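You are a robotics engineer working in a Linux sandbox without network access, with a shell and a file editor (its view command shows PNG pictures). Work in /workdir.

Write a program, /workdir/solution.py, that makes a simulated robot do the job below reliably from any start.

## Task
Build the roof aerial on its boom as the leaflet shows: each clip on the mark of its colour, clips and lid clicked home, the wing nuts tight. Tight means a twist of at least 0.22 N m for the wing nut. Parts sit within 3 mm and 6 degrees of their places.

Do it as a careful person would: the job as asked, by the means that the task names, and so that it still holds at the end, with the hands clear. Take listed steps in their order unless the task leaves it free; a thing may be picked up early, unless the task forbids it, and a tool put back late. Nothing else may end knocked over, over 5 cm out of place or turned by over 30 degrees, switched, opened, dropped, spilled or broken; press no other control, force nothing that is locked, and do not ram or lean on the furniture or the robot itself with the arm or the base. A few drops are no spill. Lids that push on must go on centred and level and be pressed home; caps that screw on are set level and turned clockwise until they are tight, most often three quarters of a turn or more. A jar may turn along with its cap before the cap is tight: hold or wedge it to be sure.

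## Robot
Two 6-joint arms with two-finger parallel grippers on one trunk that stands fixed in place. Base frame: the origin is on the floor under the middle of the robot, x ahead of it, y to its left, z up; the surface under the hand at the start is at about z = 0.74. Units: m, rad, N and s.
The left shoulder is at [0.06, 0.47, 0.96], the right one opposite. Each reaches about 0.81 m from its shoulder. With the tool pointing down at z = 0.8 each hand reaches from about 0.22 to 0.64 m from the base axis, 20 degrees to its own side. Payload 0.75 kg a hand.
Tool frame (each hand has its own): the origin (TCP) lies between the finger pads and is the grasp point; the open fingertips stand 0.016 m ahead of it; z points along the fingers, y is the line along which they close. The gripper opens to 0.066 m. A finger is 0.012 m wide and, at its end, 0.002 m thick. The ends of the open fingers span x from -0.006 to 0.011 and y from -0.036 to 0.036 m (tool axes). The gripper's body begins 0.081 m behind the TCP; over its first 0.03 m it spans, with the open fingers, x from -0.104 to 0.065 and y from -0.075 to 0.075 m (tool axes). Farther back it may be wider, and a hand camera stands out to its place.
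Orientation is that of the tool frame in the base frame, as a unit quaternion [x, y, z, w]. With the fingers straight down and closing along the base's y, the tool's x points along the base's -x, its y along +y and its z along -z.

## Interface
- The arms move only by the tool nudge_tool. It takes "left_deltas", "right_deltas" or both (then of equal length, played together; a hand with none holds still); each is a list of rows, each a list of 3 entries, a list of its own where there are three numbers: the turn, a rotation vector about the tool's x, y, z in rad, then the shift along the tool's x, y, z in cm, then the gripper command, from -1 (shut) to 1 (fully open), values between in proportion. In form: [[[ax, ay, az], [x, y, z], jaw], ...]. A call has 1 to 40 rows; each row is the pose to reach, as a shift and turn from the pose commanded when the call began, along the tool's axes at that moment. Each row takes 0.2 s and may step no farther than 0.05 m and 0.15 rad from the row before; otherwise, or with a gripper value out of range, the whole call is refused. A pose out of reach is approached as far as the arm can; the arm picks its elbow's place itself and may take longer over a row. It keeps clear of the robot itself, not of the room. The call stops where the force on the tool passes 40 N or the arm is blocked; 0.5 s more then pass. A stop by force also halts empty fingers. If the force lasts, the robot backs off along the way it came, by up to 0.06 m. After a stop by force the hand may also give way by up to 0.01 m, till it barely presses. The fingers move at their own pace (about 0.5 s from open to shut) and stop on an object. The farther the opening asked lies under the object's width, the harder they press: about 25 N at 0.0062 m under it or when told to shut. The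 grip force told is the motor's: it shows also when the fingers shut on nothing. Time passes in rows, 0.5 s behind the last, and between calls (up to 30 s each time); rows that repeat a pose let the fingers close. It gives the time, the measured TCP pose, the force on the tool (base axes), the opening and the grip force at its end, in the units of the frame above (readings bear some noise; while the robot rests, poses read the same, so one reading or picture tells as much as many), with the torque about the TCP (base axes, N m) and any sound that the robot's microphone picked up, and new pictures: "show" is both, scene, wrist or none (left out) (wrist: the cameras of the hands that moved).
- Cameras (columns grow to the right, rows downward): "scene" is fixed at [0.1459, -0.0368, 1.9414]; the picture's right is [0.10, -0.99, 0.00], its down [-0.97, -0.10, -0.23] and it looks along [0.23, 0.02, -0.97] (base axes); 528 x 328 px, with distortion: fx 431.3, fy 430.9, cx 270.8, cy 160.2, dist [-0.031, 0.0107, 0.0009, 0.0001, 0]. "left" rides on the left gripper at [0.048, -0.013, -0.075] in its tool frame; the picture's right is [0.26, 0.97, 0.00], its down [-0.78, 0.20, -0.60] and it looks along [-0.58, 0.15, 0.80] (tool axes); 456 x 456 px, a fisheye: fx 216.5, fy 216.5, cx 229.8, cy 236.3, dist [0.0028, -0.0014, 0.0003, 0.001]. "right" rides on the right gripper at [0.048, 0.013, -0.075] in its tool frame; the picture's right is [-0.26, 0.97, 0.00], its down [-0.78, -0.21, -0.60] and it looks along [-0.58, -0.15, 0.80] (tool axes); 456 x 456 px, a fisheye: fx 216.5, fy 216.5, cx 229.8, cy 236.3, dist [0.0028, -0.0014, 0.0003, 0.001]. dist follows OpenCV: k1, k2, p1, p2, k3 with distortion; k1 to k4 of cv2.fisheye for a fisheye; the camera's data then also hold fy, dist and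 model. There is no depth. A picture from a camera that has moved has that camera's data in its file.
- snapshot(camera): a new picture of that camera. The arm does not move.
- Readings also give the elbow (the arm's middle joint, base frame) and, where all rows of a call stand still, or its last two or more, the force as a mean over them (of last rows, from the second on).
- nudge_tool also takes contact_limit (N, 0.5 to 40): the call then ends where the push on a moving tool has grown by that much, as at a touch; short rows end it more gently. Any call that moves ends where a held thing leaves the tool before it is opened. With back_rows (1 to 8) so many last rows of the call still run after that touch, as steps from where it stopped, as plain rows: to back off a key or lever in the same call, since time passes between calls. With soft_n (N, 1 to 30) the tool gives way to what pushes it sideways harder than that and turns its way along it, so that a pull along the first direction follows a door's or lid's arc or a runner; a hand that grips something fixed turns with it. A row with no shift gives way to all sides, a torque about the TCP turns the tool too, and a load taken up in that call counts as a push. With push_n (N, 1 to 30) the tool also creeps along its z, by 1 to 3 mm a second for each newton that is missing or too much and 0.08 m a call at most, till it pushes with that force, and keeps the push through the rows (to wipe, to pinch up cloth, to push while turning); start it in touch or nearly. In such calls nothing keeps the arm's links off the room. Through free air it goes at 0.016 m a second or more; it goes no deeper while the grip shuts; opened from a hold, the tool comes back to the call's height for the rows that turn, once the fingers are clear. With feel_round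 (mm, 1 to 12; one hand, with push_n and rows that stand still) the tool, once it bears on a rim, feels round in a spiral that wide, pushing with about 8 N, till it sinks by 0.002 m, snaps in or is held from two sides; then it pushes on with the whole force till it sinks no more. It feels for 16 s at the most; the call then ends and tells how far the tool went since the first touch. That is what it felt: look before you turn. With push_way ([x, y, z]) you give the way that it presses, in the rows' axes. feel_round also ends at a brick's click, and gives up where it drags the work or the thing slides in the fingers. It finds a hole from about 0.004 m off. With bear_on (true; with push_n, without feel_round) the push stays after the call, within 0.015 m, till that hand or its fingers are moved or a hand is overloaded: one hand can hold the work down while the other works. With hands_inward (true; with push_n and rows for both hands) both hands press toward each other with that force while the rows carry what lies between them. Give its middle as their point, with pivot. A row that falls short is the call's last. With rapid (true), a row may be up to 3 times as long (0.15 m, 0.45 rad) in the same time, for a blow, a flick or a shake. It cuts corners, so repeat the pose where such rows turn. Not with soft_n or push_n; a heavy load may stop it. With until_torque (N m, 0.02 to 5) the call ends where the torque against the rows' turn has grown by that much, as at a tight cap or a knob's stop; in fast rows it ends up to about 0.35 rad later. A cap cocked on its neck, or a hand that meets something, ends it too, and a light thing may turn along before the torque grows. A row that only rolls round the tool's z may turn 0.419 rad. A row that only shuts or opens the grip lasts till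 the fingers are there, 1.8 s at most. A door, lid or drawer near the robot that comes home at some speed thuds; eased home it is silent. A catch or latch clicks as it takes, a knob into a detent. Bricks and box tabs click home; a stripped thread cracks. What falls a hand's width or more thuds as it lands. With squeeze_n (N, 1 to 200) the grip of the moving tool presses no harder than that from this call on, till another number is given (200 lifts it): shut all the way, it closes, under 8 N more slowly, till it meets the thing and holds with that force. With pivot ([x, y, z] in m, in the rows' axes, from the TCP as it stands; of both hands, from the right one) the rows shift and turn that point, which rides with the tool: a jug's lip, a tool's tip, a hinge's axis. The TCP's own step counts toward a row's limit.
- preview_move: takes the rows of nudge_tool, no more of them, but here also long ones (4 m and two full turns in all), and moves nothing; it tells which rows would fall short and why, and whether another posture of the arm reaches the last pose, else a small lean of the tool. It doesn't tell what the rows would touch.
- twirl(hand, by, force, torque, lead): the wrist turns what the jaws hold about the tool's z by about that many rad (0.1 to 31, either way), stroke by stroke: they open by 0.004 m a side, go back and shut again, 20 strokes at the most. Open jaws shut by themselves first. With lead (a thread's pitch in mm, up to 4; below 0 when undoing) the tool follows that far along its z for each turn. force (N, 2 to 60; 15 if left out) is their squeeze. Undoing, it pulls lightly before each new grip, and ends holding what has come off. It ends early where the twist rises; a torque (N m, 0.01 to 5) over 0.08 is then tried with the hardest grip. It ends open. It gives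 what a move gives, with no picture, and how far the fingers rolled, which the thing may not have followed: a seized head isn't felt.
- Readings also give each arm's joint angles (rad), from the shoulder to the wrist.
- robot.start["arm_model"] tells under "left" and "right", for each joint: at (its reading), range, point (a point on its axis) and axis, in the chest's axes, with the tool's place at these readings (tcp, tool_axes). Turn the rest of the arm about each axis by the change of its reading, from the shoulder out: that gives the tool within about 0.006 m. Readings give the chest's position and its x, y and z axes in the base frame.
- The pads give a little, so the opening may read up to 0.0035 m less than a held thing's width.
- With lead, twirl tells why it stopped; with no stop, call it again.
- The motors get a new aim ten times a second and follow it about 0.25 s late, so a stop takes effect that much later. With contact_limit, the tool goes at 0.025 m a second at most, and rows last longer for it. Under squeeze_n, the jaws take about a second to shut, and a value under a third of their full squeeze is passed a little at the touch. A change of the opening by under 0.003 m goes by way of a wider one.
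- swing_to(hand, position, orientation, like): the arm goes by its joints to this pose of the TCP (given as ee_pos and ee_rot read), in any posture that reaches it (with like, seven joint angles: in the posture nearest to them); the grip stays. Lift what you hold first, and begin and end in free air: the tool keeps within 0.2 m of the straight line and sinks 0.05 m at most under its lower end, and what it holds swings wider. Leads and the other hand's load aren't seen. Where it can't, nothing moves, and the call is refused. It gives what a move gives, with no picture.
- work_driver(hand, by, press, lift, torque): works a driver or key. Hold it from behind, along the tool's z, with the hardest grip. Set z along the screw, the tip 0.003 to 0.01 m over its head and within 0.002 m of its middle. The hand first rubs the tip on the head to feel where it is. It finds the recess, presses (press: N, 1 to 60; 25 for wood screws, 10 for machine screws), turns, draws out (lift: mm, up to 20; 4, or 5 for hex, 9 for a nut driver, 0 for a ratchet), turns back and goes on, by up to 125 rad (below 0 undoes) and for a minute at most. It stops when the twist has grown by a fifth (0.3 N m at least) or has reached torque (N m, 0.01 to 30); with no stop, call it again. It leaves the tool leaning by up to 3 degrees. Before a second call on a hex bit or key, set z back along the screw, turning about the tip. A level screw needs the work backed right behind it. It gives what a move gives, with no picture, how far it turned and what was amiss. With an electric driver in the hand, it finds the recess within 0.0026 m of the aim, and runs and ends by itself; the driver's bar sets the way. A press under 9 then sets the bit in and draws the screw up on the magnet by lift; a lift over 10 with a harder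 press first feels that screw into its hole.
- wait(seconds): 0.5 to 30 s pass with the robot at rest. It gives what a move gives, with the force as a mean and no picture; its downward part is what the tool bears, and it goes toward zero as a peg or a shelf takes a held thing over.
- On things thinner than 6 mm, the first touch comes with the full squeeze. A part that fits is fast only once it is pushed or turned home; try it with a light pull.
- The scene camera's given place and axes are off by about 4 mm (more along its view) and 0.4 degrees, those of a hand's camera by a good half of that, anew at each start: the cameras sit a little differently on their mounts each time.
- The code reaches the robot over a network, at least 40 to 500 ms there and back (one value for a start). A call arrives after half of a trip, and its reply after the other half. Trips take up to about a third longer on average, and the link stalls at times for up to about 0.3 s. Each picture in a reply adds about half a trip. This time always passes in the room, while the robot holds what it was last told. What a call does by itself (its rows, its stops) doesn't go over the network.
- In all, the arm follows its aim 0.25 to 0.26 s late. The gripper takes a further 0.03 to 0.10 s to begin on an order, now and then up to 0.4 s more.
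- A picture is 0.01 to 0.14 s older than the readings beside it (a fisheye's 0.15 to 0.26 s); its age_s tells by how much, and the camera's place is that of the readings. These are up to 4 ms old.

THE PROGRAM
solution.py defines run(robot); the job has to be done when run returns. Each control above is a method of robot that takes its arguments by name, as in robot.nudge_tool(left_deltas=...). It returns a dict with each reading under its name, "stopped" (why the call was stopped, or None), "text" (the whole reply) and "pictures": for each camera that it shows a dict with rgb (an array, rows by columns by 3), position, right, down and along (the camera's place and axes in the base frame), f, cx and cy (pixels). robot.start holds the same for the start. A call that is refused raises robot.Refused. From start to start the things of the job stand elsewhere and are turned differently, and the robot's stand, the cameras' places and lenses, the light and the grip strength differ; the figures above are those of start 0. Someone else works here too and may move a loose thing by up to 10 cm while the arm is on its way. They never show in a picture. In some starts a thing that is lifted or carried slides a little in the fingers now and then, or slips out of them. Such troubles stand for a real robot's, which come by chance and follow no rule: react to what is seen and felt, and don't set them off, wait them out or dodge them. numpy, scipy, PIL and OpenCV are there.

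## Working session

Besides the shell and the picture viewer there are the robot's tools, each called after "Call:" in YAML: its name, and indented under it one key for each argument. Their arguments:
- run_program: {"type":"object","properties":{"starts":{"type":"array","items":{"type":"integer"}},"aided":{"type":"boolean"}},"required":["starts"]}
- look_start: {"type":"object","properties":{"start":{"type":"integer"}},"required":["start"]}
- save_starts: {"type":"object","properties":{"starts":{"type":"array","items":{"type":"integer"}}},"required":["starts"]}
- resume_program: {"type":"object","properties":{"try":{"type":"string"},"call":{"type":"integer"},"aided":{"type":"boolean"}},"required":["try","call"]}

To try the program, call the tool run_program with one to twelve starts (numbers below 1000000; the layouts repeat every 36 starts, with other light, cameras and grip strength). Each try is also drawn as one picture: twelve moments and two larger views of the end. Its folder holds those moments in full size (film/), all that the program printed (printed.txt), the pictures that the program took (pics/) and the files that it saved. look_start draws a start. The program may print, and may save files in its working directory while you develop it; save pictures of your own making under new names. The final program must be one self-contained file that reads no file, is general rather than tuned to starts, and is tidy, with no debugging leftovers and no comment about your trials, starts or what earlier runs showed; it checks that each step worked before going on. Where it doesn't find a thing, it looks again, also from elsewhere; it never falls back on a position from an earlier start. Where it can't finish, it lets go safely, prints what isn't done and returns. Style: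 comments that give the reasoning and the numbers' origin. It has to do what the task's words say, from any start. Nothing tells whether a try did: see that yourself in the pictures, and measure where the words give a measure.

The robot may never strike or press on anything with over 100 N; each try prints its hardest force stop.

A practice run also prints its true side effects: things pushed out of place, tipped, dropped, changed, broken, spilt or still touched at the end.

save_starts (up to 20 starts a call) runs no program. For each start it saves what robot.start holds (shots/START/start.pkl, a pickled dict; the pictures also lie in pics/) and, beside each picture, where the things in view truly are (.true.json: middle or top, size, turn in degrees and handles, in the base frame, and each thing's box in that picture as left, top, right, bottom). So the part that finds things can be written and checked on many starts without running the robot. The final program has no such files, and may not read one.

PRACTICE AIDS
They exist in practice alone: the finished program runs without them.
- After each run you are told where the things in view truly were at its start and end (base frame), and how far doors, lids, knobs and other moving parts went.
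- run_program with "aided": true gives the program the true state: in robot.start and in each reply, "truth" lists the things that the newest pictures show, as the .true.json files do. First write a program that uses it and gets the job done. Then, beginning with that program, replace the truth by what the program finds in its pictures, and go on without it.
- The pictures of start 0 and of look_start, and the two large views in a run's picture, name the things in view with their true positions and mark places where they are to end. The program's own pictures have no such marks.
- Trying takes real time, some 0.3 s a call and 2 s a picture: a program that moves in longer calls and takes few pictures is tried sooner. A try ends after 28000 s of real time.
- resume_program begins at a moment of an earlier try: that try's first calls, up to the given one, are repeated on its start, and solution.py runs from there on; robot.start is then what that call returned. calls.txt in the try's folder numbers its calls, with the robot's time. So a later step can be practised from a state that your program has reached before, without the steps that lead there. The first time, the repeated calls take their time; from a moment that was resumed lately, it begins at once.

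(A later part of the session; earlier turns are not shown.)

```bash
cd /workdir; python - <<'E'
import cv2,numpy as np,glob,os
def pics(r): return sorted(glob.glob(f'runs/{r}/pics/*left.png'),key=lambda f:int(os.path.basename(f).split('_')[0]))
F=pics('048_start138'); print([os.path.basename(f).split('_')[0] for f in F[-95:]])
I=[]
for f in F[-4:]+[F[-8],pics('048_start134')[-3]]:
    im=(255*(cv2.imread(f)[:400]/255.)**.6).astype(np.uint8); cv2.putText(im,f[14:17]+' '+os.path.basename(f),(4,16),0,.6,(0,255,255),2); I.append(im)
cv2.imwrite('tmp/a.png',np.vstack([np.hstack(I[:3]),np.hstack(I[3:])]))
E
```

```text
['301', '311', '313', '320', '349', '363', '365', '368', '380', '383', '390', '393', '399', '425', '440', '442', '444', '454', '457', '466', '468', '478', '489', '491', '497', '499', '502', '512', '515', '517', '533', '535', '538', '556', '664', '684', '687', '689', '691', '694', '696', '699', '702', '704', '706', '708', '710', '713', '717', '719', '721', '723', '725', '728', '731', '733', '735', '737', '739', '743', '746', '748', '750', '752', '754', '757', '760', '762', '764', '766', '769', '772', '775', '777', '779', '781', '783', '786', '789', '791', '793', '796', '798', '801', '804', '806', '808', '810', '812', '815', '818', '820', '823', '825', '827']
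```

View /workdir/tmp/a.png

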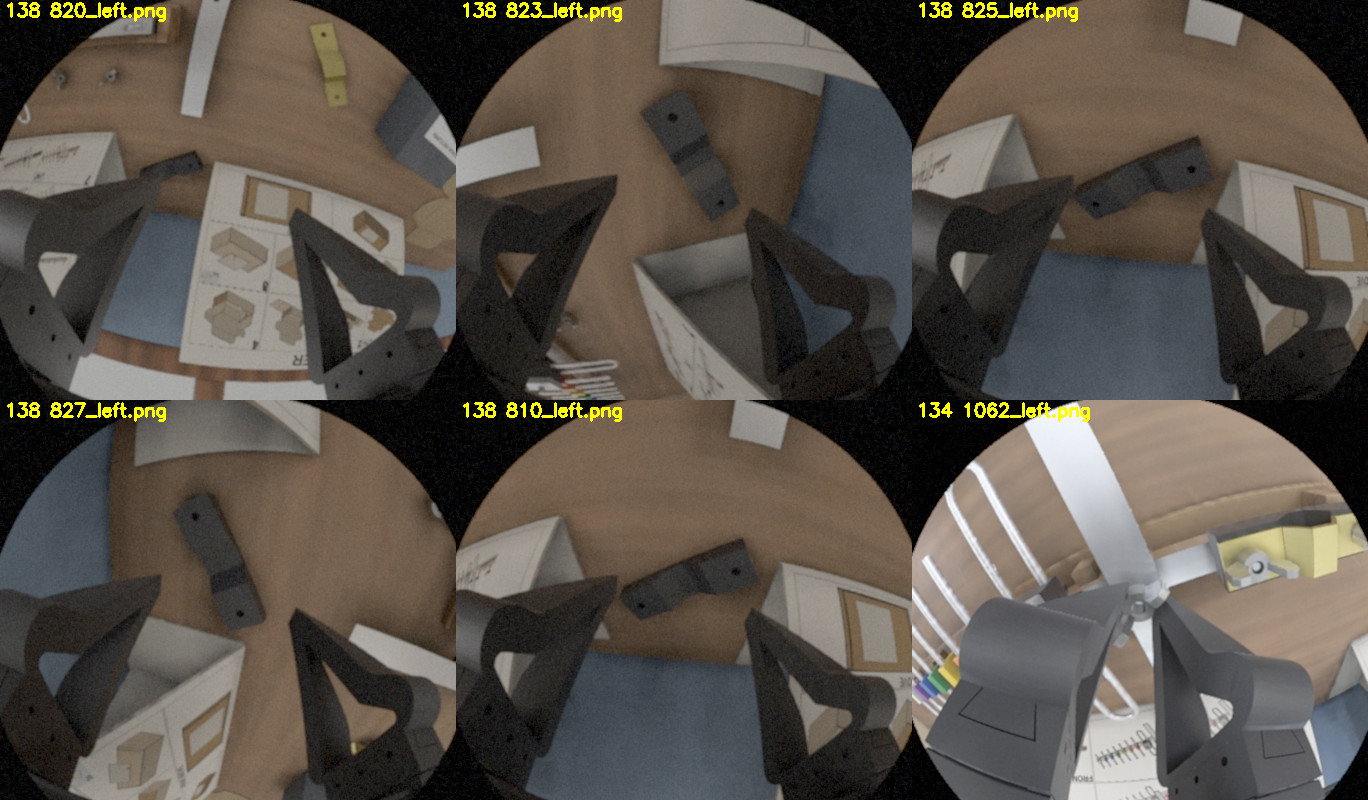

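```bash
cd /workdir; python - <<'E'
import cv2,numpy as np
I=[cv2.imread(f'runs/048_start138/pics/{n}_left.png')[:400] for n in (687,801,815)]
print([int(np.median(i[60:200,130:330])) for i in I])
cv2.imwrite('tmp/a.png',(255*(np.hstack(I)/255.)**.6).astype(np.uint8))
E
cmp solution.py tmp/final_047.py && cmp solution.py runs/048_start138/solution.py && echo same
```

```text
[46, 31, 31]
same
```

View /workdir/tmp/a.png

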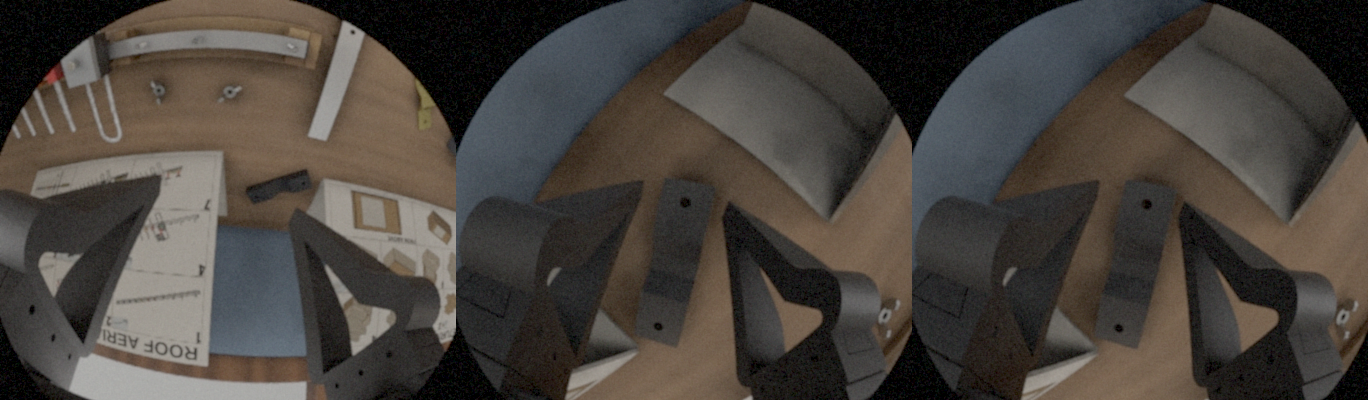

